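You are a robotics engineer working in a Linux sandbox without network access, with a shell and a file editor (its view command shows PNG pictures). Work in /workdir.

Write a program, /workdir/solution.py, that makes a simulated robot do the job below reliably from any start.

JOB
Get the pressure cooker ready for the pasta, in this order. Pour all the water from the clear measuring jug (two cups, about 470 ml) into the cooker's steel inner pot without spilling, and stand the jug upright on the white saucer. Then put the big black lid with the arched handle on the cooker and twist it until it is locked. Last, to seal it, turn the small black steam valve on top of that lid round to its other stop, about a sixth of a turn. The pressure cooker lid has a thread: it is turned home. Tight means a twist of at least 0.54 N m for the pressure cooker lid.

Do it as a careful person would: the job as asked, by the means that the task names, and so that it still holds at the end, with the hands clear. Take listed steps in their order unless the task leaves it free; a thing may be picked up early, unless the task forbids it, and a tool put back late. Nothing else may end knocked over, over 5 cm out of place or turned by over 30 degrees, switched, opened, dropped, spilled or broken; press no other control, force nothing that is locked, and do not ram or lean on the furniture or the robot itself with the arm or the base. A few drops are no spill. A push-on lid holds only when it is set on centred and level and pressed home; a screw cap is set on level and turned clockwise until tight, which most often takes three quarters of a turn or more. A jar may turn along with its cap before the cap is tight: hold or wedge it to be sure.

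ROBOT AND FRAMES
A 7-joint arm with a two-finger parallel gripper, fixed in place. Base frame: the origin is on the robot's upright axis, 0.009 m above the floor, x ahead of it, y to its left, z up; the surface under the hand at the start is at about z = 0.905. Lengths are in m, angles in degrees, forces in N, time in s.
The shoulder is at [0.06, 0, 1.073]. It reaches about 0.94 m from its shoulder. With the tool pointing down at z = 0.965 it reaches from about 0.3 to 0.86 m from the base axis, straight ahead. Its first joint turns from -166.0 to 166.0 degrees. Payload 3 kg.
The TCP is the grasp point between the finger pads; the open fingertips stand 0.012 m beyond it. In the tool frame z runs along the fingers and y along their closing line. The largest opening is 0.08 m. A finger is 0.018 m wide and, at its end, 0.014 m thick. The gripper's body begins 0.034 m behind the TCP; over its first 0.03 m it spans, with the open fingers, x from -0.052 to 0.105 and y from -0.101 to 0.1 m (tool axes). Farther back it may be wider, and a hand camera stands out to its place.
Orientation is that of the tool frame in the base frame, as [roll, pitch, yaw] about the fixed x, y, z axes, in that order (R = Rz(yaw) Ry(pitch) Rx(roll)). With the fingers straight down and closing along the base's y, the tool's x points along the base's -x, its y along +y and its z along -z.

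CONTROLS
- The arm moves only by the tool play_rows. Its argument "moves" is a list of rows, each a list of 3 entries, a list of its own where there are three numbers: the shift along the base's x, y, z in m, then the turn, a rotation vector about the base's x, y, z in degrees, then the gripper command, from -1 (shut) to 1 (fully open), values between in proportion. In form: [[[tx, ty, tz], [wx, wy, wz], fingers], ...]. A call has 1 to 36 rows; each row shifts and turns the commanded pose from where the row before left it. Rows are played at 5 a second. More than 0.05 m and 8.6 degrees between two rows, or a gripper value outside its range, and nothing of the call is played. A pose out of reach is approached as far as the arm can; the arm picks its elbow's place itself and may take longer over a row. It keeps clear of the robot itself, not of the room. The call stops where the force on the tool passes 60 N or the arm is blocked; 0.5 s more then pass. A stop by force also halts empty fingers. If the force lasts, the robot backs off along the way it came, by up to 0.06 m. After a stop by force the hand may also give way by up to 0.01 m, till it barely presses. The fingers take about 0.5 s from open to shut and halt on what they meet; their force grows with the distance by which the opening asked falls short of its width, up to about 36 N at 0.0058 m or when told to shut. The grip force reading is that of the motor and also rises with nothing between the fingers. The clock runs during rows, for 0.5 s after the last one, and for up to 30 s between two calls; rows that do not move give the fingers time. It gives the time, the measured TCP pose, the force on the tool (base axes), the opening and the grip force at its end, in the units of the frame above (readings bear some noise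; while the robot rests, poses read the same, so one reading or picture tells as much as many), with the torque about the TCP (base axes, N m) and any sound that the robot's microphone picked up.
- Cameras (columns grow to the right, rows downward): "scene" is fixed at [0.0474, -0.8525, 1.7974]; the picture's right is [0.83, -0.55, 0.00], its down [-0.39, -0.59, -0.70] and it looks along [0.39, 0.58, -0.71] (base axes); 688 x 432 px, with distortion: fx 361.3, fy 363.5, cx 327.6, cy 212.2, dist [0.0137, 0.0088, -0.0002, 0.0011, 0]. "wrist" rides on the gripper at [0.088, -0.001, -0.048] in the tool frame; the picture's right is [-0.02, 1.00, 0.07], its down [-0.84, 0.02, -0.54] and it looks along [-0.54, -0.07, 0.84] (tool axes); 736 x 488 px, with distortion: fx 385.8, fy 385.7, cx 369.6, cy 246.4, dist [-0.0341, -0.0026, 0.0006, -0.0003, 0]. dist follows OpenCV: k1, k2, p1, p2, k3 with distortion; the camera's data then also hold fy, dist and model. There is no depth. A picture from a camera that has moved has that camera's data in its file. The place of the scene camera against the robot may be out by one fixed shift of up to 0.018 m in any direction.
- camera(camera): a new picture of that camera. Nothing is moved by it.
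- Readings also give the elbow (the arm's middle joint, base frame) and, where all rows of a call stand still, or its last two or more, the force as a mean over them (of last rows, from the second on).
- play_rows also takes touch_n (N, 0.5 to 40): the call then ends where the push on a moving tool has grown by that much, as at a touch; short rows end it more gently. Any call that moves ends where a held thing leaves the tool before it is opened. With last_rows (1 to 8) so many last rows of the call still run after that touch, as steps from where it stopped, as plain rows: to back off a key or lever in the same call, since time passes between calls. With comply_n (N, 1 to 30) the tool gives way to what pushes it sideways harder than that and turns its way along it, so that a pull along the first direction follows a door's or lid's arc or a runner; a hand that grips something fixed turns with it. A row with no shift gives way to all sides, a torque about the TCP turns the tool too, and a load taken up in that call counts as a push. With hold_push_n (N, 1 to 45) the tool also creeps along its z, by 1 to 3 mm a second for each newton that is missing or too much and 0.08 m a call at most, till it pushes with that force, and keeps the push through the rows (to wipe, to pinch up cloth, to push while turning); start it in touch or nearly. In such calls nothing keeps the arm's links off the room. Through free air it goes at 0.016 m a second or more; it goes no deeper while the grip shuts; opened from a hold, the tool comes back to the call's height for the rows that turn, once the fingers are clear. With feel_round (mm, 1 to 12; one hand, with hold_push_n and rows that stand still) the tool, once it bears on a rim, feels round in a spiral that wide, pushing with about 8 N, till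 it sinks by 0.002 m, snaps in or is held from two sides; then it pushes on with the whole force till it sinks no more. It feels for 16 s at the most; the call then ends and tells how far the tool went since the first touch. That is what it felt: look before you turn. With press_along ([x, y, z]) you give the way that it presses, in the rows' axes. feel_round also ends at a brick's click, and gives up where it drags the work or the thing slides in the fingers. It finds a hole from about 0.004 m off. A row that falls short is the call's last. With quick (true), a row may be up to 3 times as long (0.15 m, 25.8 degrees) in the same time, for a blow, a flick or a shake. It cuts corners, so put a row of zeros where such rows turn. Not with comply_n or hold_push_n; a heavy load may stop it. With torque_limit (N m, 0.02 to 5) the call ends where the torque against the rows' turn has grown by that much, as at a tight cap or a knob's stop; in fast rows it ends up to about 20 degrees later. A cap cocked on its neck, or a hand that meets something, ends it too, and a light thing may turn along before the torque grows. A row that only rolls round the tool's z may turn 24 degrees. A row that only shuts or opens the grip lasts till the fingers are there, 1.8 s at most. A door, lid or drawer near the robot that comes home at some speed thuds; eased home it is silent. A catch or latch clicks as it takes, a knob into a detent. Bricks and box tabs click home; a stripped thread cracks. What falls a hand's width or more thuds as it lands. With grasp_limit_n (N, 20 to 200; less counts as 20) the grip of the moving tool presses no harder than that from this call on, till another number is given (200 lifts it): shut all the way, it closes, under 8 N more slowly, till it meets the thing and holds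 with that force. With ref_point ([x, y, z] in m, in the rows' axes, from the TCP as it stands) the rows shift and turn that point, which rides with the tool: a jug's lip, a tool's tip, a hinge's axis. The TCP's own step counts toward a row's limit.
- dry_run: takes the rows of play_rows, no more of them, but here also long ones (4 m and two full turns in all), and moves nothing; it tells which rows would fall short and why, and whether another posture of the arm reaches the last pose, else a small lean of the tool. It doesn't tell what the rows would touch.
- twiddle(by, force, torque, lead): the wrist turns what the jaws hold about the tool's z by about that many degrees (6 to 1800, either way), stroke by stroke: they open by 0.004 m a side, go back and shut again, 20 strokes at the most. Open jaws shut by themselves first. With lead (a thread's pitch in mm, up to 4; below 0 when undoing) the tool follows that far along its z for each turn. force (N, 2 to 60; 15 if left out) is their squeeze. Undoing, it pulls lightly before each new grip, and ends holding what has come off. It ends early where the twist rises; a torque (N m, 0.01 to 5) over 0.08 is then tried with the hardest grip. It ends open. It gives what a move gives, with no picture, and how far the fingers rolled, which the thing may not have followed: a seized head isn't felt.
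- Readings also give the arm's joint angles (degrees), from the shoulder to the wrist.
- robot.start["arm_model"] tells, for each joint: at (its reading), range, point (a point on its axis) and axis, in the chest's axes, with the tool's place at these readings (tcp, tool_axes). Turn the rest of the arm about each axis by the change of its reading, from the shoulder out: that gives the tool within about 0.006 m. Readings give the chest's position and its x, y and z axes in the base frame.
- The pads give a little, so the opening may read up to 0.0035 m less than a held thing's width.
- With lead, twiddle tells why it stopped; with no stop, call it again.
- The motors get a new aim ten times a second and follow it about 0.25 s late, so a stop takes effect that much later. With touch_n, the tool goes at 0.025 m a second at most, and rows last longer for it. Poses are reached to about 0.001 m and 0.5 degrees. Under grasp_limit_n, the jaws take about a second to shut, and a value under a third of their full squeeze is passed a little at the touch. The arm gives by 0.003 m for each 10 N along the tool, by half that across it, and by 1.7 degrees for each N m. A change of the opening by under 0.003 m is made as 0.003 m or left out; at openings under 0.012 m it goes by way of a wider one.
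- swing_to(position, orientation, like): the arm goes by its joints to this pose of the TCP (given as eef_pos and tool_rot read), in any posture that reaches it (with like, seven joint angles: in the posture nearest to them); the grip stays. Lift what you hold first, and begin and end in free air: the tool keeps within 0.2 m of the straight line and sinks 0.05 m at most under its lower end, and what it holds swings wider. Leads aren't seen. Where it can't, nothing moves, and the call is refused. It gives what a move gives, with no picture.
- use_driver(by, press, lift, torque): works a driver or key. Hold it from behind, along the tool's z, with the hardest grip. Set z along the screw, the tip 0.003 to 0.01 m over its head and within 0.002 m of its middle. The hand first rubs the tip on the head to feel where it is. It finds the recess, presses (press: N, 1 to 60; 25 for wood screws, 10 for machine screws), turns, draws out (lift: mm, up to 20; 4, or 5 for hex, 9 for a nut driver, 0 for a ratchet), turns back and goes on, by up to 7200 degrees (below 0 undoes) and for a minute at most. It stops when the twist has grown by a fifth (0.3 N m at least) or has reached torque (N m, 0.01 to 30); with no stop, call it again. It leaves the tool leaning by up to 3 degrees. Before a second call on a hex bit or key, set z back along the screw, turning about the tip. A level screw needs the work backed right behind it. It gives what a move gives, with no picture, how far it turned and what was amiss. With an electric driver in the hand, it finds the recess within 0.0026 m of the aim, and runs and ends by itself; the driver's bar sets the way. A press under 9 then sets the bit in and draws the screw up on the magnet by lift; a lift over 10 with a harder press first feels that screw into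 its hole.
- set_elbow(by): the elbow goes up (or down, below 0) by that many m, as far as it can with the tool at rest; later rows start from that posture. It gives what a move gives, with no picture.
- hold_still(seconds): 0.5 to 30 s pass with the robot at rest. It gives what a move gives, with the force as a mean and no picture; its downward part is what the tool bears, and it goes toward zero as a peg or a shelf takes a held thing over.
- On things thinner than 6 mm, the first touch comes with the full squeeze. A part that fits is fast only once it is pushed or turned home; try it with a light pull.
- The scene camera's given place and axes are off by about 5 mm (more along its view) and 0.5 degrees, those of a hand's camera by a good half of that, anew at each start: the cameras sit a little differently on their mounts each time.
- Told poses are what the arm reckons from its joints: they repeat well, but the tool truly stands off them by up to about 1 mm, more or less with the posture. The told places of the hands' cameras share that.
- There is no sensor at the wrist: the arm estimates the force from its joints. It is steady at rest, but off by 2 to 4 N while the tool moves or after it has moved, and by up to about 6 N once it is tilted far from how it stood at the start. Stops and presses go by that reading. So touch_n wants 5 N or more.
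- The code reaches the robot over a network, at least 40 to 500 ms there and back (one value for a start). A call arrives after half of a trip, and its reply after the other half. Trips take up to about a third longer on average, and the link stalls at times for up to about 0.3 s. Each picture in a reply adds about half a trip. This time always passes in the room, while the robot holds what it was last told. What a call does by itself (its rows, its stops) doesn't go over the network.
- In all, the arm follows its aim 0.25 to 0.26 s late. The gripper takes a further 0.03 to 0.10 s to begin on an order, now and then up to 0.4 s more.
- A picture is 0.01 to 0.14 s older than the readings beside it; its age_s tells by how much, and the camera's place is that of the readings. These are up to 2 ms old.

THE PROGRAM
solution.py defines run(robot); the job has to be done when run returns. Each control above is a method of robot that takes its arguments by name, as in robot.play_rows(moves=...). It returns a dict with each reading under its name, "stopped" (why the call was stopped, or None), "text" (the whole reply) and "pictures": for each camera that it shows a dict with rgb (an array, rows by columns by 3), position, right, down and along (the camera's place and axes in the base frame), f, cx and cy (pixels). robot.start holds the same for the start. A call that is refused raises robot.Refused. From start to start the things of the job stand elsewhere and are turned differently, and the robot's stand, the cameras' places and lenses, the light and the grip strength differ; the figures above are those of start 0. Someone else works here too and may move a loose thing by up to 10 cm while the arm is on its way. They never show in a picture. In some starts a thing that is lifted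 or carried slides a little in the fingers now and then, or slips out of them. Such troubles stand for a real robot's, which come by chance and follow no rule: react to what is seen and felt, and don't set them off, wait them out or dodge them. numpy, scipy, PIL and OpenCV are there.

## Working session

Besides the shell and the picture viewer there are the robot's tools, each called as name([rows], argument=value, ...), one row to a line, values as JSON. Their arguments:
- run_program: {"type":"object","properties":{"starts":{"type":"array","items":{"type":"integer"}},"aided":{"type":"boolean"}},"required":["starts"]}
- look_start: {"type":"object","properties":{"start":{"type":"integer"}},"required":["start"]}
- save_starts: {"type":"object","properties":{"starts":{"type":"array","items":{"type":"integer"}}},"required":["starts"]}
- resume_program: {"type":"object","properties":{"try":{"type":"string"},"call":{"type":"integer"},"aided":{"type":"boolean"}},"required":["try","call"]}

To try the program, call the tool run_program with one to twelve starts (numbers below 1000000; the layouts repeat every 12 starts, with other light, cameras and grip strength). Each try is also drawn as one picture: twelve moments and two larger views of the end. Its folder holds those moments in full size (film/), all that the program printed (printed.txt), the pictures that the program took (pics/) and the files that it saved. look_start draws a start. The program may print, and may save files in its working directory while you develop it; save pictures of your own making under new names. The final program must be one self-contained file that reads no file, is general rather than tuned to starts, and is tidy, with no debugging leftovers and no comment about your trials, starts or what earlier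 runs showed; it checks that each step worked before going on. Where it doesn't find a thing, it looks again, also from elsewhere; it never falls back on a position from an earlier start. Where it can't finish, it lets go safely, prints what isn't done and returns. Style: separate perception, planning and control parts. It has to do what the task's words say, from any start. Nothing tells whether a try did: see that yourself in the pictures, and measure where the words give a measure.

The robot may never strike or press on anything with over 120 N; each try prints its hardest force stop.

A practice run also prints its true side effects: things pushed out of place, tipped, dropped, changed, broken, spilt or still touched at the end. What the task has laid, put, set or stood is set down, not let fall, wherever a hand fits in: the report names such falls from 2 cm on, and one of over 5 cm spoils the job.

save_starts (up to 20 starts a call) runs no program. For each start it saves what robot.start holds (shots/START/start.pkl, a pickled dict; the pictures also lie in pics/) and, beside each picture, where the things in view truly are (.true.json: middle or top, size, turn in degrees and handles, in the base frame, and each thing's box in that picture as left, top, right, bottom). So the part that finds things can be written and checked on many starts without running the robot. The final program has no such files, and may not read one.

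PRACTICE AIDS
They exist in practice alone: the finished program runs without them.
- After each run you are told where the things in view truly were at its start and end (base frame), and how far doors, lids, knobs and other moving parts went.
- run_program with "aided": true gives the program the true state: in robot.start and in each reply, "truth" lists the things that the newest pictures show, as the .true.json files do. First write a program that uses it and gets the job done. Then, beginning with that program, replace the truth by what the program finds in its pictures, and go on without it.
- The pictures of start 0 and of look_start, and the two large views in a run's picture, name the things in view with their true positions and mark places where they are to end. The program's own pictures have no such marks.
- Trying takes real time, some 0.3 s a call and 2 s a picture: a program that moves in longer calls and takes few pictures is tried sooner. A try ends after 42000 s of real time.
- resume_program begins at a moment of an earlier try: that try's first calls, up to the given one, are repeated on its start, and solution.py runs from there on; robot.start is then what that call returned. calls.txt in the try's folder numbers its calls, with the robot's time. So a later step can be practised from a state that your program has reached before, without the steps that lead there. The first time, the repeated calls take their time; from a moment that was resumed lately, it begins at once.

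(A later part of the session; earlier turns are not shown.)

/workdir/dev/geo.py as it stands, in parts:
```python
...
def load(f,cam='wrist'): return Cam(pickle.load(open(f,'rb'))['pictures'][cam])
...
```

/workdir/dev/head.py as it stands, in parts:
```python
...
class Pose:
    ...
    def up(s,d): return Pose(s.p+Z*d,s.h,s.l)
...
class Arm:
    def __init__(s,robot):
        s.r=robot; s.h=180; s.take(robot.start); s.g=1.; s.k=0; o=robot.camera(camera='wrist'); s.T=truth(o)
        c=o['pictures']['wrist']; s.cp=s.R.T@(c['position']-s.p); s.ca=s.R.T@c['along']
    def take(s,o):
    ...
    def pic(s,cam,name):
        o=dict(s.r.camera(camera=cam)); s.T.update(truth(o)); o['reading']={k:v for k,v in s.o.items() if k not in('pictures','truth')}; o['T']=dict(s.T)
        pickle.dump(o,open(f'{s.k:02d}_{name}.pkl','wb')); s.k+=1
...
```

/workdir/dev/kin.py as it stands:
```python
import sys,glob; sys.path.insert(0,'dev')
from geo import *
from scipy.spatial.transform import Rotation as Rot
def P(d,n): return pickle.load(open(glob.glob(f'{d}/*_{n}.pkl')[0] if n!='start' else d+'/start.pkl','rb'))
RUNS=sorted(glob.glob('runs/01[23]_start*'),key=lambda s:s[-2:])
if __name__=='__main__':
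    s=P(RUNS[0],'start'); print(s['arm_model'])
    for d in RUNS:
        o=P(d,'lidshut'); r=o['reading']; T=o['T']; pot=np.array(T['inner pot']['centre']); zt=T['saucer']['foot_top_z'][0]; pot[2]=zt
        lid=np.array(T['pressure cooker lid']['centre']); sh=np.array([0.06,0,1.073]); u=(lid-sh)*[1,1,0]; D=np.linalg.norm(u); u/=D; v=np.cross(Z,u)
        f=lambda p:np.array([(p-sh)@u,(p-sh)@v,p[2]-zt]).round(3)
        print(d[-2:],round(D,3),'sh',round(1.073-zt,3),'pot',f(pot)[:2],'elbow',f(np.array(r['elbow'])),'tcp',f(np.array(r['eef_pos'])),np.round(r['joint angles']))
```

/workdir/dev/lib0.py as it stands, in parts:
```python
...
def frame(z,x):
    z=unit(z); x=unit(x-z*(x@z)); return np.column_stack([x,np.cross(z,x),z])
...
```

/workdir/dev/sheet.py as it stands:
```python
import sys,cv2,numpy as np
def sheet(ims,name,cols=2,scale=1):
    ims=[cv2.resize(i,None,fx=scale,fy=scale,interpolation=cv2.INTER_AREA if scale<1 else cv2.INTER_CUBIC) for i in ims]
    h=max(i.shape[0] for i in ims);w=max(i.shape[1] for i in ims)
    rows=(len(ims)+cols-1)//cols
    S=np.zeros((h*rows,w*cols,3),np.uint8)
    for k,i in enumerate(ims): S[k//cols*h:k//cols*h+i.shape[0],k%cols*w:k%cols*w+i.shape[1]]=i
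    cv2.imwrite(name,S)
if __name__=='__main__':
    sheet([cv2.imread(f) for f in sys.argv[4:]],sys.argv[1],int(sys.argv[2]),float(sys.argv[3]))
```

View /workdir/pics/s.png

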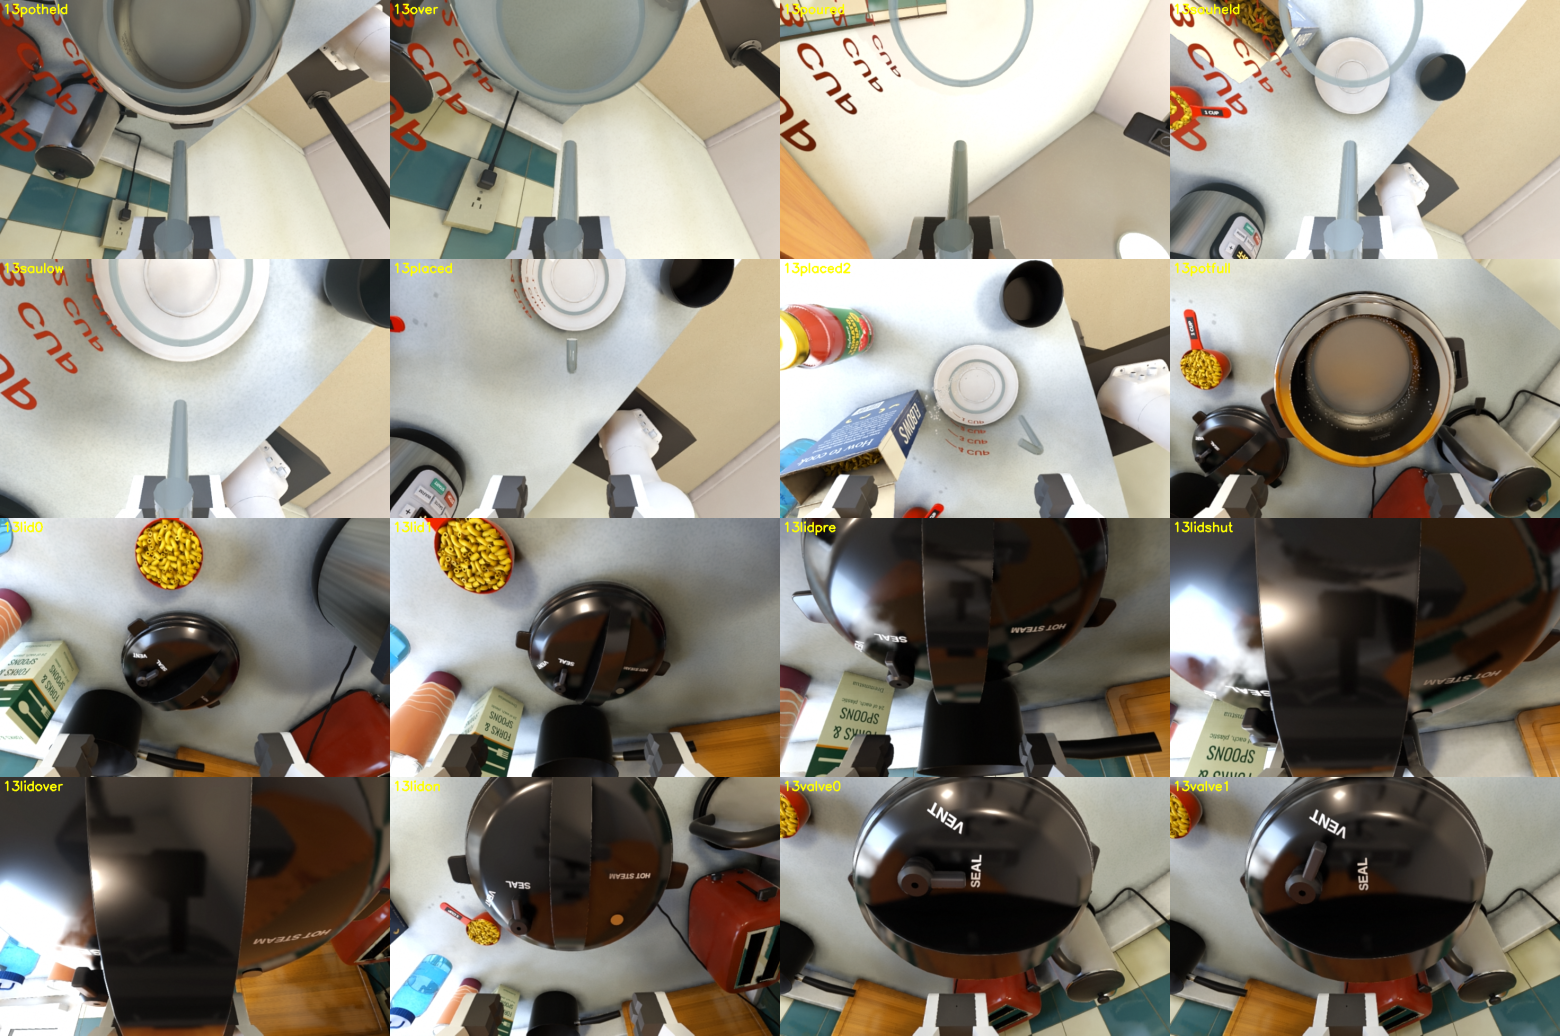

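```bash
cd /workdir && mkdir -p src && cat > src/a_geometry.py <<'E'
"""Pour the jug into the pressure cooker, stand it on the saucer, lock the lid on and turn the valve.

Lengths are in m, angles in degrees and forces in N, in the robot's base frame unless stated.
The parts, in order: geometry, shapes, perception, planning, control, and the job's steps.
"""
from dataclasses import dataclass, replace

import cv2
import numpy as np
from scipy.optimize import least_squares
from scipy.spatial.transform import Rotation

# ------------------------------------------------------------------------------------ geometry

UP = np.array([0.0, 0.0, 1.0])
SHOULDER = np.array([0.06, 0.0, 1.073])


def toward(angle):
    """Level unit vector(s) at the given azimuth(s)."""
    angle = np.radians(angle)
    return np.stack([np.cos(angle), np.sin(angle), np.zeros_like(angle)], axis=-1)


def azimuth(vector):
    return np.degrees(np.arctan2(vector[1], vector[0]))


def bearing(point):
    """Azimuth of a point as seen from the shoulder."""
    return azimuth(point - SHOULDER)


def span(vector):
    """Length of a vector's level part."""
    return np.hypot(vector[..., 0], vector[..., 1])


def wrap(angle, lowest=-180.0, period=360.0):
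    return (angle - lowest) % period + lowest


def at_height(point, z):
    return np.array([point[0], point[1], z])


def unit(vector):
    return vector / (np.linalg.norm(vector, axis=-1, keepdims=True) + 1e-12)


def turn(x=0.0, y=0.0, z=0.0):
    """Matrix of a rotation vector."""
    return cv2.Rodrigues(np.radians([x, y, z]))[0]


@dataclass(frozen=True)
class Frame:
    """A rigid placement; the columns of `axes` are its x, y and z."""
    origin: np.ndarray
    axes: np.ndarray

    @staticmethod
    def upright(origin, yaw=0.0):
        return Frame(np.array(origin, float), turn(z=yaw))

    @property
    def yaw(self):
        return azimuth(self.axes[:, 1]) - 90

    def __call__(self, points):
        return np.asarray(points) @ self.axes.T + self.origin

    def __matmul__(self, other):
        return Frame(self(other.origin), self.axes @ other.axes)

    def inverse(self):
        return Frame(-self.origin @ self.axes, self.axes.T)


E
cat > src/c_core.py <<'E'
# ---------------------------------------------------------------------------------- perception


class View:
    """A picture with its camera. `mount` corrects the camera's told place (shift, rotation vector)."""

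    def __init__(self, picture, mount=np.zeros(6)):
        left, _, right = np.linalg.svd(np.column_stack([picture[k] for k in ("right", "down", "along")]))
        self.told = Frame(np.array(picture["position"], float), left @ right)
        self.focal = np.array([picture["f"], picture.get("fy", picture["f"])])
        self.centre = np.array([picture["cx"], picture["cy"]])
        self.distortion = picture.get("dist", np.zeros(5))
        rgb = np.asarray(picture["rgb"], np.float32)
        self.size = np.array(rgb.shape[1::-1])
        # Differences of logarithms depend neither on the exposure nor on the colour cast.
        self.tone = np.log(cv2.GaussianBlur(rgb, (0, 0), 0.7) + 15)
        self.remount(mount)

    def remount(self, mount):
        self.camera = self.told @ Frame(mount[:3], turn(*mount[3:]))

    def project(self, points):
        local = (points - self.camera.origin) @ self.camera.axes
        depth = np.maximum(local[..., 2], 1e-3)
        x, y = local[..., 0] / depth, local[..., 1] / depth
        k1, k2, p1, p2, k3 = self.distortion
        r2 = np.minimum(x * x + y * y, 2.5)
        gain = 1 + r2 * (k1 + r2 * (k2 + r2 * k3)) + 2 * np.clip(p1 * y + p2 * x, -0.1, 0.1)
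        return np.stack([x * gain + p2 * r2, y * gain + p1 * r2], axis=-1) * self.focal + self.centre

    def shows(self, pixels, margin=3):
        return np.all((pixels >= margin) & (pixels < self.size - margin), axis=-1)


def sample(image, pixels):
    """Values of an image at a two-dimensional array of pixels."""
    return cv2.remap(image, pixels.astype(np.float32), None, cv2.INTER_LINEAR, borderMode=cv2.BORDER_REPLICATE)


def edge_profiles(view, segments, reach, signed):
    """Edge strength across each projected segment, at offsets of up to `reach` pixels.

    A signed segment has its darker side on its left. Gives middles, normals, offsets and strengths.
    """
    ends = view.project(segments)
    middle, along = ends.mean(axis=1), unit(ends[:, 1] - ends[:, 0])
    normal = along[:, ::-1] * [-1, 1]
    offsets = np.arange(-reach - 1, reach + 1.1, 0.5)
    line = middle[:, None] + offsets[:, None] * normal[:, None]
    tone = np.mean([sample(view.tone, line + side * along[:, None]) for side in (-1.5, 0, 1.5)], axis=0)
    step = tone[:, 4:] - tone[:, :-4]
    strength = step.mean(axis=2) if signed else np.sqrt((step ** 2).mean(axis=2))
    return middle, normal, offsets[2:-2], strength


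def nearest_edges(view, segments, reach, signed):
    """For each segment the best edge pixel nearby, its normal, its offset and a weight from 0 to 1."""
    middle, normal, offsets, strength = edge_profiles(view, segments, reach, signed)
    before, here, after = strength[:, :-2], strength[:, 1:-1], strength[:, 2:]
    peaks = np.where((here > before) & (here >= after) & (here > 0), here, 0)
    best = np.argmax(peaks * np.exp(-(offsets[1:-1] / reach) ** 2), axis=1)
    pick = np.arange(len(best)), best
    bend = np.minimum(before[pick] - 2 * here[pick] + after[pick], -1e-6)
    offset = offsets[best + 1] + np.clip(0.25 * (before[pick] - after[pick]) / bend, -0.25, 0.25)
    weight = view.shows(middle) * np.minimum(peaks[pick] / 0.05, 1)
    return middle + offset[:, None] * normal, normal, offset, weight


def fit_edges(views, outline, guess, spread, reaches=(10, 6, 3, 2), signed=True):
    """Adjust the parameters of `outline(parameters, view)` until it lies on the views' edges.

    `spread` tells how far each parameter is expected to be from its guess.
    """
    guess, spread = np.array(guess, float), np.array(spread, float)
    change = np.zeros(len(guess))

    def residuals(trial, matches, tolerance):
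        misses = []
        for view, (pixel, normal, _, weight) in zip(views, matches):
            middle = view.project(outline(guess + trial * spread, view)).mean(axis=1)
            miss = ((middle - pixel) * normal).sum(axis=1) / tolerance
            misses.append(weight * tolerance * np.sign(miss) * np.sqrt(np.log1p(miss ** 2)))
        return np.concatenate(misses + [trial])

    for reach in reaches:
        matches = [nearest_edges(view, outline(guess + change * spread, view), reach, signed) for view in views]
        change = least_squares(residuals, change, args=(matches, reach / 4), method="lm", max_nfev=200).x
    return guess + change * spread


def support(view, segments, signed=True):
    """The share of the segments in view that lie on an edge; 0 if too few of them are in view."""
    seen = view.shows(view.project(segments).mean(axis=1))
    if seen.mean() < 0.25:
        return 0.0
    _, _, offset, weight = nearest_edges(view, segments[seen], 4, signed)
    return float(np.mean(weight * (abs(offset) < 1.2)))


def circle_votes(view, grid, radius, bright_inside):
    """For each point of a level grid, how much of a circle round it the view shows, from 0 to 1."""
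    cell = grid[0, 1, 0] - grid[0, 0, 0]
    pixels = view.project(grid)
    grey = cv2.GaussianBlur(sample(view.tone.mean(axis=2), pixels), (0, 0), 0.8)
    slope = np.stack(np.gradient(grey)[::-1], axis=-1) * view.shows(pixels, 6)[..., None]
    size = np.linalg.norm(slope, axis=-1)
    clarity = np.minimum(size / 0.02, 1)
    votes = np.zeros_like(grey)
    spokes = toward(np.arange(0, 360, 7.5))[:, :2]
    for spoke in spokes:
        facing = slope @ spoke / (size + 1e-6) * (-1 if bright_inside else 1)
        match = (clarity * np.maximum(facing, 0) ** 8).astype(np.float32)
        shift = np.column_stack([np.eye(2), -spoke * radius / cell])
        votes += cv2.warpAffine(match, shift, grey.shape[::-1])
    return votes / len(spokes)


def find_circles(view, around, extent, radius, bright_inside=False, count=1, cell=0.003):
    """The likeliest middles of a level circle near `around` and at its height, with their votes."""
    steps = np.arange(-extent - radius, extent + radius, cell)
    grid = around + np.stack([*np.meshgrid(steps, steps), np.zeros((len(steps),) * 2)], axis=-1)
    votes = circle_votes(view, grid, radius, bright_inside) * (span(grid - around) < extent)
    found = []
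    for _ in range(count):
        best = np.unravel_index(np.argmax(votes), votes.shape)
        found.append((grid[best], float(votes[best])))
        votes[span(grid - grid[best]) < radius] = 0
    return found


E
cat > dev/t1.py <<'E'
import sys,time; sys.path.insert(0,'dev')
from kin import P,RUNS
for f in ('a_geometry','c_core'): exec(open(f'src/{f}.py').read())
def path(p): p=np.asarray(p,float); return np.stack([p[:-1],p[1:]],axis=1)
def circle(r,z=0,n=90): a=np.arange(n)[:,None]*360/n+[-0.5,0.5]; return toward(a)*r+UP*z
for d in RUNS:
    T=P(d,'pot2')['T']; pot=at_height(T['inner pot']['centre'],T['inner pot']['foot_top_z'][1])
    t=time.time(); out=[]
    for n in ('survey1','scene'):
        v=View(list(P(d,n)['pictures'].values())[0])
        c=find_circles(v,np.array([0.5,0,1.145]),0.6,0.095,count=2); out.append(f'{((c[0][0]-pot)*1000).round()[:2]} {c[0][1]:.2f} {c[1][1]:.2f}')
        if n=='survey1': g=c[0][0]; v0=v
    vs=[View(P(d,f'pot{k}')['pictures']['wrist']) for k in range(3)]+[v0]
    def ol(p,v): v.remount(p[4:]); return circle(p[3])+p[:3]
    g=fit_edges([v0],lambda p,v:circle(0.095)+p,g,[0.01]*3)
    p=fit_edges(vs,ol,[*g,0.095,0,0,0,0,0,0],[0.02]*3+[0.003]+[0.003]*3+[0.3]*3)
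    print(d[-2:],*out,((p[:3]-pot)*1000).round(1),(p[3:7]*1000).round(1),p[7:].round(2),[round(support(v,ol(p,v)),2) for v in vs],round(time.time()-t,1))
print({k:v for k,v in P(d,'pot0')['pictures']['wrist'].items() if k!='rgb'})
E
python3 dev/t1.py
```

```text
12 [-8.  7.] 0.90 0.37 [ -44. -377.] 0.78 0.50 [-0.3  0.5 -1.5] [95.7 -3.4 -1.7 -6.4] [-0.05 -0.06  0.07] [1.0, 1.0, 1.0, 1.0] 0.5
13 [-12.  -5.] 0.85 0.44 [3. 7.] 0.93 0.90 [-1.3 -0.4 -1.3] [95.9 -2.6 -1.4 -0.8] [-0.32  0.04  0.18] [0.99, 1.0, 1.0, 1.0] 0.5
14 [-3.  2.] 0.95 0.48 [-9. 20.] 0.98 0.75 [-0.7 -0.4 -2.3] [95.9 -1.4 -1.3  1.4] [-0.19  0.09  0.07] [1.0, 1.0, 0.99, 1.0] 0.4
15 [-3.  1.] 0.85 0.43 [-3. 19.] 0.99 0.58 [ 0.9  1.4 -0.3] [96.5  2.5  1.4 -6.5] [-0.18 -0.37 -0.09] [1.0, 1.0, 1.0, 1.0] 0.4
16 [ 6. -4.] 0.79 0.40 [ 0. 11.] 0.95 0.76 [-0.3  0.  -0.4] [96.5  2.6 -0.6 -1.6] [-0.02  0.19 -0.04] [1.0, 1.0, 0.98, 1.0] 0.4
17 [-11.  -6.] 0.83 0.41 [19.  3.] 0.84 0.72 [0.  1.  0.5] [95.6  2.3  2.2  2.1] [-0.22  0.32  0.02] [1.0, 1.0, 0.97, 0.9] 0.4
18 [-3.  0.] 0.93 0.46 [ 156. -291.] 0.72 0.68 [ 0.4  0.8 -1.8] [96.1 -1.3  1.7 -0.5] [ 0.16  0.1  -0.02] [1.0, 1.0, 1.0, 1.0] 0.4
19 [1. 2.] 0.72 0.42 [ -29. -199.] 0.61 0.60 [ 0.4 -0.1 -1.2] [96.2 -3.3  3.1  1.6] [ 0.03  0.38 -0.09] [1.0, 1.0, 1.0, 0.98] 0.4
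20 [-2. -4.] 0.89 0.52 [28. -7.] 0.65 0.61 [-0.1 -0.1 -3. ] [95.8  3.8  0.8 -1.2] [-0.29  0.19  0.1 ] [1.0, 1.0, 1.0, 1.0] 0.4
21 [ 1. -4.] 0.82 0.38 [-8. 14.] 0.87 0.72 [-0.1  0.5 -1.3] [96.   3.8  0.2 -7.2] [-0.08  0.01  0.22] [1.0, 1.0, 1.0, 1.0] 0.4
22 [ 0. -3.] 0.87 0.43 [ 9. -6.] 0.99 0.58 [ 0.   0.1 -1.2] [95.9  0.1 -0.8 -2.2] [-0.54  0.29  0.06] [1.0, 1.0, 0.99, 1.0] 0.4
23 [-3.  1.] 0.79 0.42 [6. 4.] 0.99 0.56 [-0.1 -0.4 -1.8] [96.2  0.1  1.5  1.9] [0.11 0.18 0.08] [1.0, 1.0, 0.99, 0.9] 0.4
{'position': array([ 0.5306, -0.0744,  1.3654]), 'right': array([ 0.9998,  0.0219, -0.0043]), 'down': array([ 0.0199, -0.7862,  0.6177]), 'along': array([ 0.0101, -0.6176, -0.7864]), 'f': 415.0, 'cx': 387.6, 'cy': 232.7, 'fy': 415.7, 'dist': array([-0.0525,  0.0306, -0.0004,  0.0004,  0.    ]), 'model': 'radial', 'age_s': 0.045}
```

```bash
cd /workdir && cat > dev/ds.py <<'E'
import sys,time,os,pickle; sys.path.insert(0,'dev')
from kin import P,RUNS
from sheet import sheet
import glob
for f in sorted(glob.glob('src/[a-d]_*.py')): exec(compile(open(f).read(),f,'exec'))
def _circle(r,z=0,n=90): a=np.arange(n)[:,None]*360/n+[-0.5,0.5]; return toward(a)*r+UP*z
if not os.path.exists('dev/mounts.pkl'):
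    M={}
    for d in RUNS:
        T=P(d,'pot2')['T']; pot=at_height(T['inner pot']['centre'],T['inner pot']['foot_top_z'][1]-0.0013)
        vs=[View(P(d,k)['pictures']['wrist']) for k in ('pot0','pot1','pot2','survey1')]
        def ol(p,v): v.remount(p[3:]); return _circle(0.096)+p[:3]
        M[d]=fit_edges(vs,ol,[*pot,0,0,0,0,0,0],[0.02]*3+[0.003]*3+[0.3]*3)
        print(d,((M[d][:3]-pot)*1000).round(1),round(M[d][2]-T['saucer']['foot_top_z'][0],4))
    pickle.dump(M,open('dev/mounts.pkl','wb'))
M=pickle.load(open('dev/mounts.pkl','rb'))
def V(d,n):
    o=P(d,n)['pictures']; pic=o.get('wrist') or o['scene']; v=View(pic,M[d][3:] if 'wrist' in o else np.zeros(6)); v.rgb=np.array(pic['rgb']); return v
def TT(d,n): return P(d,n)['T']
def tjug(d,n):
    t=TT(d,n)['measuring jug']; return Frame.upright(at_height(np.array(t['centre'])-0.021*toward(t['yaw']),t['foot_top_z'][0]),t['yaw'])
def tsau(d,n): t=TT(d,n)['saucer']; return Frame.upright(at_height(t['centre'],t['foot_top_z'][0]))
def tlid(d,n): t=TT(d,n)['pressure cooker lid']; return Frame.upright(at_height(t['centre'],t['foot_top_z'][0]),t['yaw'])
def draw(v,segs,im=None,col=(0,255,0),s=1):
    im=cv2.resize(v.rgb[...,::-1].copy(),None,fx=s,fy=s,interpolation=cv2.INTER_CUBIC) if im is None else im
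    for p in v.project(segs).mean(axis=1) if np.ndim(segs)==3 else v.project(segs):
        if abs(p).max()<3000: cv2.circle(im,tuple(int(round((x+.5)*s-.5)) for x in p),1,col,-1)
    return im
E
cat > dev/t2.py <<'E'
exec(open('dev/ds.py').read())
def rz(items,rs,zs):
    acc=np.zeros((len(zs),len(rs))); n=np.zeros_like(acc)
    a=np.arange(0,360,6)
    for v,F in items:
        g=v.tone.mean(2)
        for i,z in enumerate(zs):
            px=v.project(F(toward(a)[:,None]*rs[:,None]+UP*z)); s=sample(g,px); ok=v.shows(px)
            acc[i]+=(np.tanh(np.gradient(s,axis=1)/0.02)*ok).sum(0); n[i]+=ok.sum(0)
    A=acc/np.maximum(n,1)
    from scipy.ndimage import maximum_filter
    for sg in (1,-1):
        for i,j in zip(*np.where((sg*A==maximum_filter(sg*A,9))&(sg*A>0.25))): print('  r',rs[j].round(4),'z',zs[i].round(4),A[i,j].round(2))
    return cv2.resize(np.clip(128+A[::-1]*127,0,255).astype(np.uint8),None,fx=3,fy=6,interpolation=0)
print('jug'); a=rz([(V(d,n),tjug(d,'jug2')) for d in RUNS for n in ('jug0','jug1','jug2','jugpre','jugshut')],np.arange(0.02,0.07,0.0005),np.arange(-0.01,0.08,0.001))
print('placed'); a2=rz([(V(d,n),tjug(d,n)) for d in RUNS if d[-2:] not in('18','23') for n in ('placed','placed2','saulow','sauheld')],np.arange(0.02,0.07,0.0005),np.arange(-0.01,0.08,0.001))
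print('saucer'); b=rz([(V(d,n),tsau(d,n)) for d in RUNS for n in ('jug0','jug1','jug2','jugpre','survey0')],np.arange(0.02,0.085,0.0005),np.arange(-0.01,0.08,0.001))
print('lid'); c=rz([(V(d,n),tlid(d,m)) for d in RUNS for n,m in (('lid0','lidpre'),('lid1','lidpre'),('lidpre','lidpre'))],np.arange(0.09,0.145,0.0005),np.arange(-0.01,0.08,0.001))
cv2.imwrite('pics/s.png',np.hstack([a,a2,b,c]))
E
python3 dev/t2.py
```

```text
runs/013_start12 [-0.3  0.5 -0.2] 0.2305
runs/013_start13 [-1.3 -0.4 -0. ] 0.2307
runs/012_start14 [-0.7 -0.4 -1. ] 0.2307
runs/013_start15 [0.9 1.4 0.6] 0.2323
runs/013_start16 [-0.3  0.   0.7] 0.2314
runs/013_start17 [0.1 1.  1.9] 0.2326
runs/013_start18 [ 0.4  0.8 -0.5] 0.2312
runs/013_start19 [ 0.4 -0.1  0.1] 0.2318
runs/012_start20 [-0.1 -0.1 -1.7] 0.23
runs/013_start21 [-0.1  0.5 -0. ] 0.2317
runs/013_start22 [0.  0.1 0.1] 0.2308
runs/013_start23 [-0.1 -0.4 -0.6] 0.2301
jug
  r 0.052 z 0.006 0.31
  r 0.0475 z 0.025 0.32
  r 0.052 z 0.065 0.68
  r 0.048 z 0.006 -0.28
  r 0.044 z 0.023 -0.3
  r 0.049 z 0.065 -0.45
placed
  r 0.051 z 0.006 0.81
  r 0.046 z 0.003 -0.83
saucer
  r 0.0345 z 0.004 0.26
  r 0.081 z 0.019 0.36
  r 0.0305 z 0.004 -0.28
  r 0.0745 z 0.02 -0.81
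lid
  r 0.127 z -0.002 0.27
  r 0.13 z 0.023 0.48
  r 0.124 z 0.028 0.45
  r 0.115 z 0.033 0.43
  r 0.1175 z 0.036 0.44
  r 0.0955 z 0.054 0.48
```

View /workdir/pics/s.png

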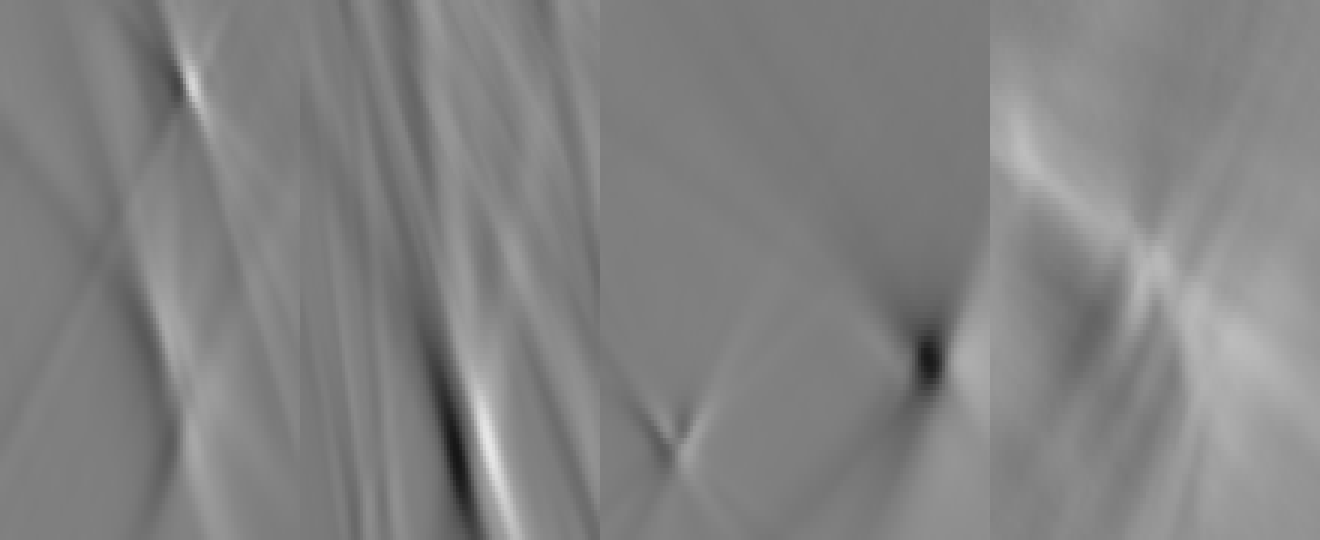

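```bash
cd /workdir && cat > dev/t3.py <<'E'
exec(open('dev/ds.py').read())
from geo import grid as G
def mean(items,pts,f):
    acc=0;n=0
    for v,F in items:
        px=v.project(F(pts)); ok=v.shows(px); acc=acc+sample(f(v),px)*ok; n=n+ok
    return acc/np.maximum(n,1)
def red(v): t=v.tone; r=t[...,0]-t[...,1]; return np.clip((r-np.median(r))/0.5,0,1)
def mag(v): g=np.gradient(v.tone,axis=(0,1)); m=np.sqrt((g[0]**2+g[1]**2).mean(2)); return np.tanh(m/0.04).astype(np.float32)
def im(a,xs,ys,step=0.01): return G(np.dstack([np.clip(a/a.max()*255,0,255).astype(np.uint8)]*3),xs,ys,step)
A=np.arange(-130,-10,0.25); zs=np.arange(0.15,0,-0.00025)
pts=toward(A)[None]*(0.0525+0.008*zs/0.145)[:,None,None]+UP*zs[:,None,None]
it=[(V(d,n),tjug(d,'jug2')) for d in RUNS for n in ('jug0','jug1','jug2')]
it2=[(V(d,n),tjug(d,'jug2')) for d in RUNS for n in ('jugpre',)]
a=im(mean(it,pts,red),A/1000,zs); a2=im(mean(it2,pts,red),A/1000,zs)
xs=np.arange(0.04,0.12,0.00025); pts=xs[None,:,None]*np.array([1,0,0])+UP*zs[:,None,None]
side=[(v,F) for v,F in it if abs(F.inverse()(v.camera.origin)[1])>0.14]
b=im(mean(side,pts,mag),xs,zs)
cv2.imwrite('pics/s.png',np.hstack([a,a2,b]))
d=RUNS[3]
sheet([V(d,n).rgb[...,::-1] for d,n in ((RUNS[3],'lid1'),(RUNS[3],'lidpre'),(RUNS[5],'lidon'),(RUNS[6],'valve0'))],'pics/s1.png',2,1)
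x=cv2.imread('pics/s1.png'); cv2.imwrite('pics/s1.png',(255*(x/255.)**0.6).astype(np.uint8))
E
python3 dev/t3.py
```

```text
(no output)
```

View /workdir/pics/s.png

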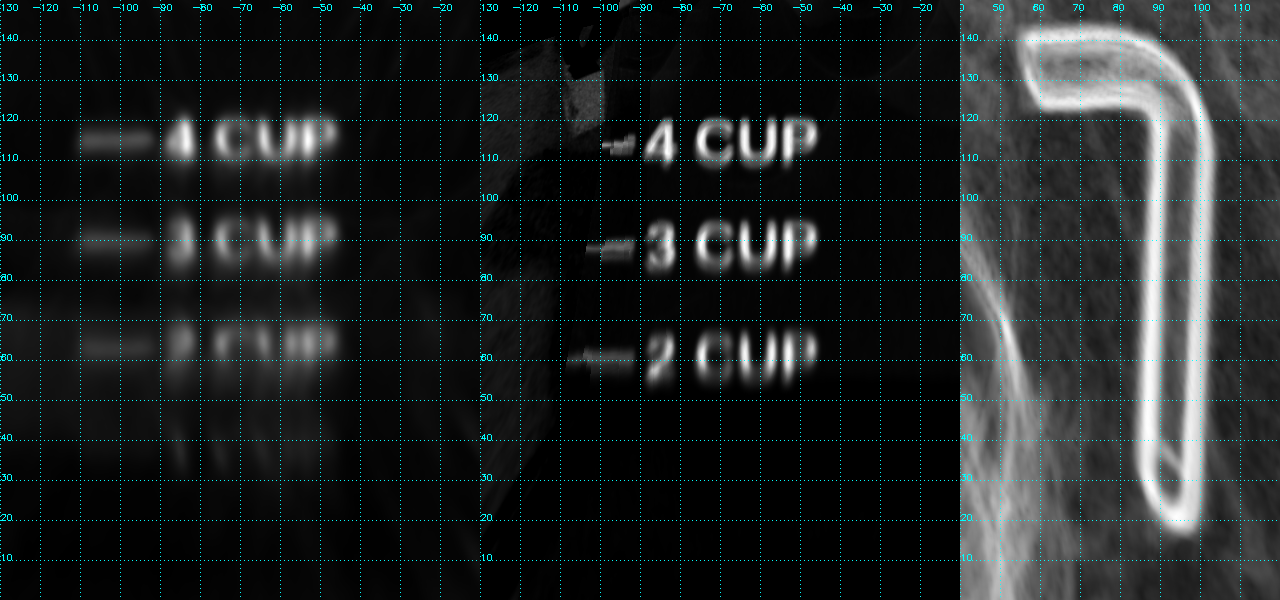

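View /workdir/pics/s1.png

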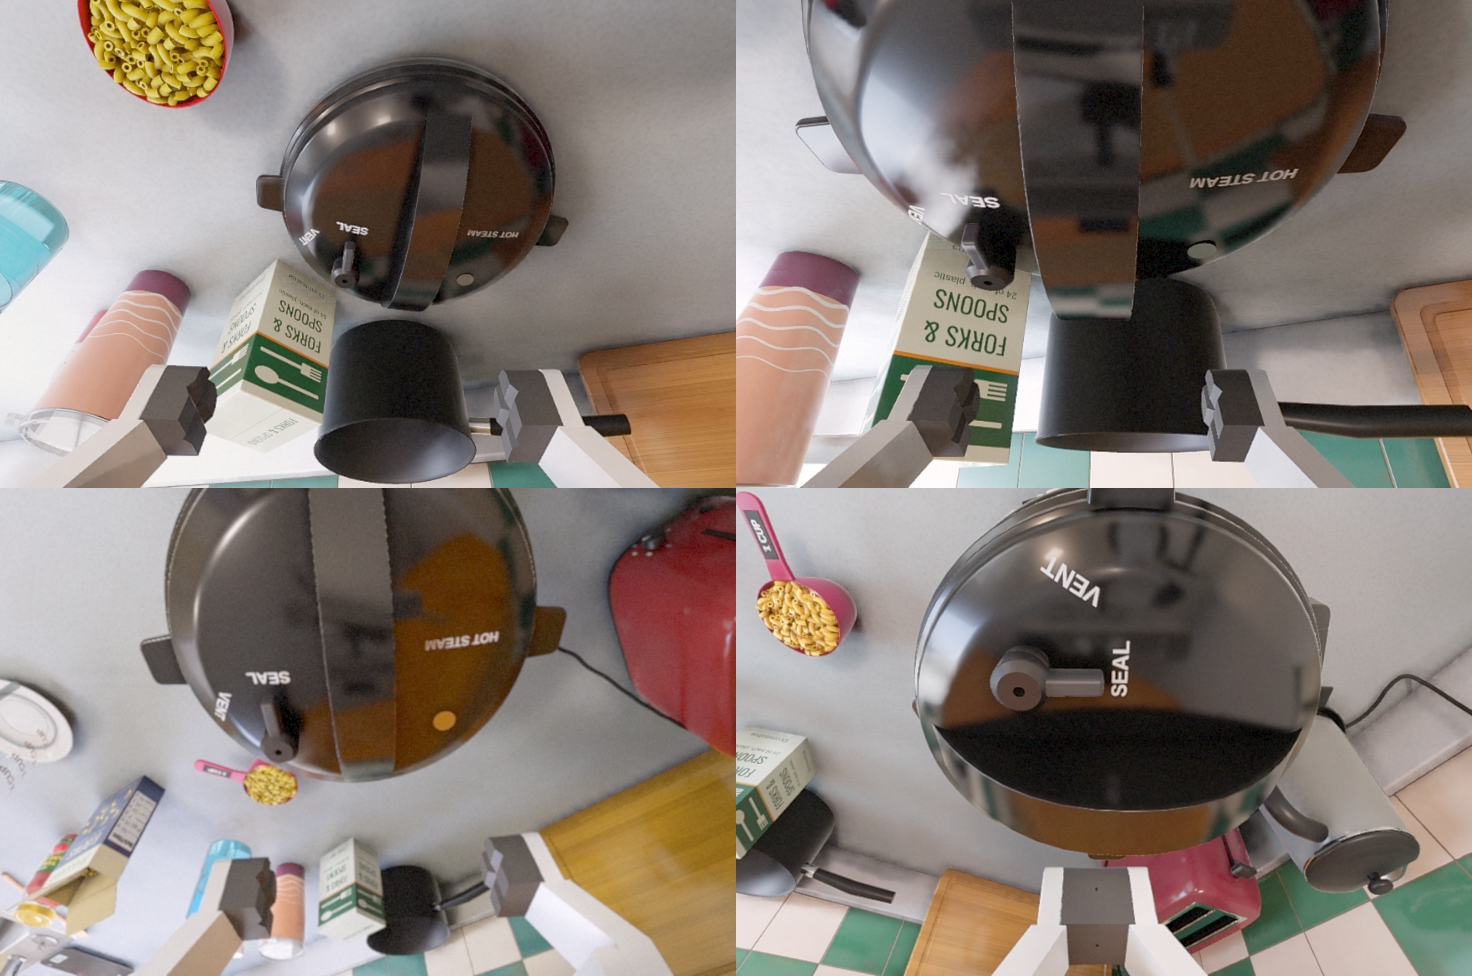

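```bash
cd /workdir && cat > dev/t4.py <<'E'
exec(open('dev/ds.py').read())
for d in RUNS:
    seen={}
    for f in [d+'/start.pkl']+sorted(glob.glob(d+'/[0-9]*.pkl')):
        o=pickle.load(open(f,'rb')); k=f.split('/')[-1]
        for t in o['truth']:
            n=t['name']; c=np.array(t['centre'])
            if n=='measuring jug' and k[:2].isdigit() and int(k[:2])>10: continue
            if n in('steam valve','pressure cooker lid') and k[:2].isdigit() and int(k[:2])>27: continue
            if n in seen and np.linalg.norm(c-seen[n][0])>0.004: print(d[-2:],k,n,(c-seen[n][0]).round(3),t.get('yaw',0)-seen[n][1])
            seen[n]=c,t.get('yaw',0)
E
python3 dev/t4.py | head -40
python3 - <<'E'
s=open('/workdir/src/c_core.py').read()
s=s.replace('''def edge_profiles(view, segments, reach, signed):
    """Edge strength across each projected segment, at offsets of up to `reach` pixels.

    A signed segment has its darker side on its left. Gives middles, normals, offsets and strengths.
    """
    ends = view.project(segments)''','''def edge_profiles(view, edges, reach):
    """Each projected edge's middle and normal, and the contrast at offsets of up to `reach` pixels."""
    ends = view.project(edges.ends)''')
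s=s.replace("strength = step.mean(axis=2) if signed else np.sqrt((step ** 2).mean(axis=2))","strength = np.where(edges.signed[:, None], step.mean(axis=2), np.sqrt((step ** 2).mean(axis=2)))")
s=s.replace("def nearest_edges(view, segments, reach, signed):","def nearest_edges(view, edges, reach):").replace("edge_profiles(view, segments, reach, signed)","edge_profiles(view, edges, reach)")
s=s.replace(", reaches=(10, 6, 3, 2), signed=True):",", reaches=(10, 6, 3, 2)):").replace("view.project(outline(guess + trial * spread, view)).mean(axis=1)","view.project(outline(guess + trial * spread, view).middles)").replace("view), reach, signed) for","view), reach) for")
s=s.replace("def support(view, segments, signed=True):","def support(view, edges):").replace("view.shows(view.project(segments).mean(axis=1))","view.shows(view.project(edges.middles))").replace("nearest_edges(view, segments[seen], 4, signed)","nearest_edges(view, edges, 4)").replace("float(np.mean(weight * (abs(offset) < 1.2)))","float(np.mean((weight * (abs(offset) < 1.2))[seen]))")
open('/workdir/src/c_core.py','w').write(s)
E
cat > src/b_shapes.py <<'E'
# -------------------------------------------------------------------------------------- shapes
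# Each thing's own frame has its origin on its axis, at the level that it stands on, and z up.

POT_RADIUS, POT_HEIGHT, COOKER_RADIUS = 0.096, 0.231, 0.14
SAUCER_RADIUS, SAUCER_HEIGHT, SAUCER_SEAT = 0.0745, 0.02, 0.011
JUG_HEIGHT, JUG_FOOT, WATER_LEVEL = 0.145, 0.051, 0.065
LID_RADIUS, LID_RIM, LID_SEAT = 0.124, 0.028, -0.0095
VALVE_PIVOT, VALVE_TRAVEL = np.array([0.055, 0.045, 0.0]), 60.0


@dataclass(frozen=True)
class Edges:
    """Short pieces of outline. Seen from above, a signed piece has its darker side on its left."""
    ends: np.ndarray
    signed: np.ndarray

    @property
    def middles(self):
        return self.ends.mean(axis=1)

    def __add__(self, other):
        return Edges(np.concatenate([self.ends, other.ends]), np.concatenate([self.signed, other.signed]))

    def placed(self, frame):
        return Edges(frame(self.ends), self.signed)


def circle(radius, z, dark="inside", count=72):
    """A circle round the z axis; `radius` and `z` may also be given for each of its pieces."""
    angles = np.arange(count)[:, None] * 360 / count + ([0.5, -0.5] if dark == "outside" else [-0.5, 0.5])
    ends = toward(angles) * np.reshape(radius, (-1, 1, 1)) + UP * np.reshape(z, (-1, 1, 1))
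    return Edges(ends, np.full(count, dark is not None))


def polyline(corners, count, signed=False):
    corners = np.array(corners, float)
    way = np.append(0, np.cumsum(np.linalg.norm(np.diff(corners, axis=0), axis=1)))
    points = np.column_stack([np.interp(np.linspace(0, way[-1], count + 1), way, c) for c in corners.T])
    return Edges(np.stack([points[:-1], points[1:]], axis=1), np.full(count, signed))


def jug_radius(z):
    return 0.052 + 0.008 * z / JUG_HEIGHT


def jug_wall(angles, heights):
    """A grid of points on the jug's wall. The handle is at azimuth 0."""
    z = np.array(heights)[:, None, None]
    return toward(np.array(angles, float)) * jug_radius(z) + UP * z


POT_EDGES = circle(POT_RADIUS, 0.0)
SAUCER_EDGES = circle(SAUCER_RADIUS, SAUCER_HEIGHT, dark="outside")
FOOT_EDGES = circle(JUG_FOOT, 0.006) + circle(0.046, 0.003, dark="outside")
JUG_HANDLE = polyline([(0.061, 0, 0.133), (0.08, 0, 0.133), (0.088, 0, 0.13), (0.0935, 0, 0.123),
                       (0.0955, 0, 0.112), (0.092, 0, 0.032)], 30)


def water_edges(level):
    return circle(jug_radius(level) - 0.0036, level)


def handle_edges(eye):
    """The two sides of the jug's round handle as seen from `eye`."""
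    ends = JUG_HANDLE.ends
    side = 0.0055 * unit(np.cross(ends[:, 1] - ends[:, 0], JUG_HANDLE.middles - eye))[:, None]
    return replace(JUG_HANDLE, ends=ends + side) + replace(JUG_HANDLE, ends=ends - side)


E
cat > dev/t5.py <<'E'
exec(open('dev/ds.py').read())
zs=np.array([0,0.01,0.02,0.028,0.036,0.044,0.052,0.058])
D0=np.r_[0.118,0.124,0.124,0.124,0.118,0.109,0.096,0.07, 0.141,0.017,0.028, 0.016,0.108,0.012,0.002]
def lid(D,eye):
    e=toward(np.arange(72)*5.)@eye; k=np.argmax((D[:8]-e[:,None])/(eye[2]-zs),axis=1)
    E=circle(D[:8][k],zs[k]); x,y,z=D[8:11]
    tab=polyline([(0.126,-y,z),(x-0.003,-y,z)],3,True)+polyline([(x,-y+.003,z),(x,y-.003,z)],5,True)+polyline([(x-0.003,y,z),(0.126,y,z)],3,True)
    Y=np.linspace(-0.075,0.075,26); p=np.c_[Y*0+D[11],Y,D[12]-D[13]*(Y/0.05)**2-D[14]*(Y/0.05)**4]
    h=tab+Edges(np.stack([p[:-1],p[1:]],1),np.zeros(25,bool))
    return E+h+h.placed(Frame.upright([0,0,0],180))
sets=[]
for d in RUNS:
    sets+=[([V(d,n) for n in ('lid0','lid1','lidpre')],tlid(d,'lidpre')),([V(d,'lidon')],tlid(d,'lidon')),([V(d,'valve0')],tlid(d,'valve0'))]
def ol(D,F,v): return lid(D,F.inverse()(v.camera.origin)).placed(F)
D=D0
for vs,F in sets:
    for v in vs: v.F=F
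for it in range(3):
    D=fit_edges([v for vs,F in sets for v in vs],lambda p,v:ol(p,v.F,v),D,[0.003]*len(D),reaches=(8,4,3) if it==0 else (3,2)); print((D*1000).round(1))
    err=[]
    for vs,F in sets:
        p=fit_edges(vs,lambda p,v:ol(D,Frame.upright(p[:3],p[3]),v),[*F.origin,F.yaw],[0.005,0.005,0.0002 if it<2 else 0.003,3],reaches=(5,3,2))
        for v in vs: v.F=Frame.upright(p[:3],p[3])
        err.append([*(p[:3]-F.origin)*1000,p[3]-F.yaw,np.mean([support(v,ol(D,v.F,v)) for v in vs])])
np.set_printoptions(precision=1)
print(np.array(err).reshape(12,-1)*([1,1,1,1,100]*3))
sheet([draw(v,ol(D,v.F,v).ends) for v in (sets[9][0][0],sets[9][0][2],sets[10][0][0],sets[11][0][0])],'pics/s.png',2,1)
E
time python3 dev/t5.py
```

```text
12 27_lidshut.pkl steam valve [-0.004 -0.001  0.   ] 0
12 27_lidshut.pkl pressure cooker lid [-0.004 -0.001  0.   ] 0.0
23 37_valve0.pkl plus key [-0.008  0.034  0.   ] 0
23 37_valve0.pkl saute key [0.004 0.035 0.   ] 0
23 37_valve0.pkl warm key [-0.006  0.035  0.   ] 0
23 37_valve0.pkl start key [-0.001  0.035  0.   ] 0
[119.9 121.7 123.2 120.2 116.6 106.7  95.7  70.  139.9  16.8  30.   16.4 106.3   9.9   1.3]
[120.  121.6 123.2 120.1 116.5 106.5  95.6  70.  140.3  16.9  29.8  16.3 106.4   9.9   1.3]
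[120.  121.6 123.2 120.1 116.4 106.5  95.5  70.  140.3  16.9  29.7  16.3 106.4   9.9   1.3]
[[-0.4 -0.2 -0.4 -0.6 72.6 -0.6  0.1 -0.4  0.1 87.3 -0.5  0.1  0.7 -0.6 67.9]
 [-0.8 -0.8 -0.7  0.2 70.4 -0.5 -0.7 -0.4 -0.2 80.5 -0.8 -0.4  0.2 -0.6 71.4]
 [-1.2 -0.5 -0.4  0.2 73.8 -0.3  0.2 -0.1 -0.3 83.3 -0.4  0.5 -0.7 -0.5 63.8]
 [ 0.3 -0.8  1.2 -0.2 70.3  1.2  0.5  1.6 -0.2 84.8  1.2  0.5  1.2 -0.7 66.6]
 [-0.4  0.   0.5 -0.5 72.8  0.4 -0.3  0.7  0.  73.3 -0.1 -0.   0.9 -0.5 59.7]
 [ 0.4  1.1  2.5  0.1 72.3  0.5  0.5  2.5  0.2 80.8  1.6 -0.   0.7  1.1 33.7]
 [ 0.5  0.8  0.6  0.3 73.4  0.8  0.3  0.7  0.5 84.2  0.7  0.6  0.2 -0.7 69. ]
 [-1.  -0.7  1.5 -0.7 74.8  1.6 -0.8  0.1  0.3 76.8  1.   0.1  0.7 -0.7 68.9]
 [-0.3 -0.2 -0.8  0.3 71.   0.7 -1.1 -1.7 -0.4 87.8  0.1 -0.1 -0.8 -0.3 65.8]
 [-0.4  0.6  1.  -0.  73.5  0.2 -0.6  0.9  0.2 85.  -0.5 -0.5  0.5 -0.  65.8]
 [-0.5 -0.7 -0.6 -0.5 54.3 -1.2 -0.3 -0.1  0.2 87.4 -1.1 -0.2  0.3 -0.9 70.4]
 [-0.6 -1.  -0.9  0.2 68.5 -0.3 -1.5 -1.   0.4 86.1  0.2 -1.1 -0.6 -0.1 65.9]]
real	0m43.516s
user	0m43.305s
sys	0m0.315s
```

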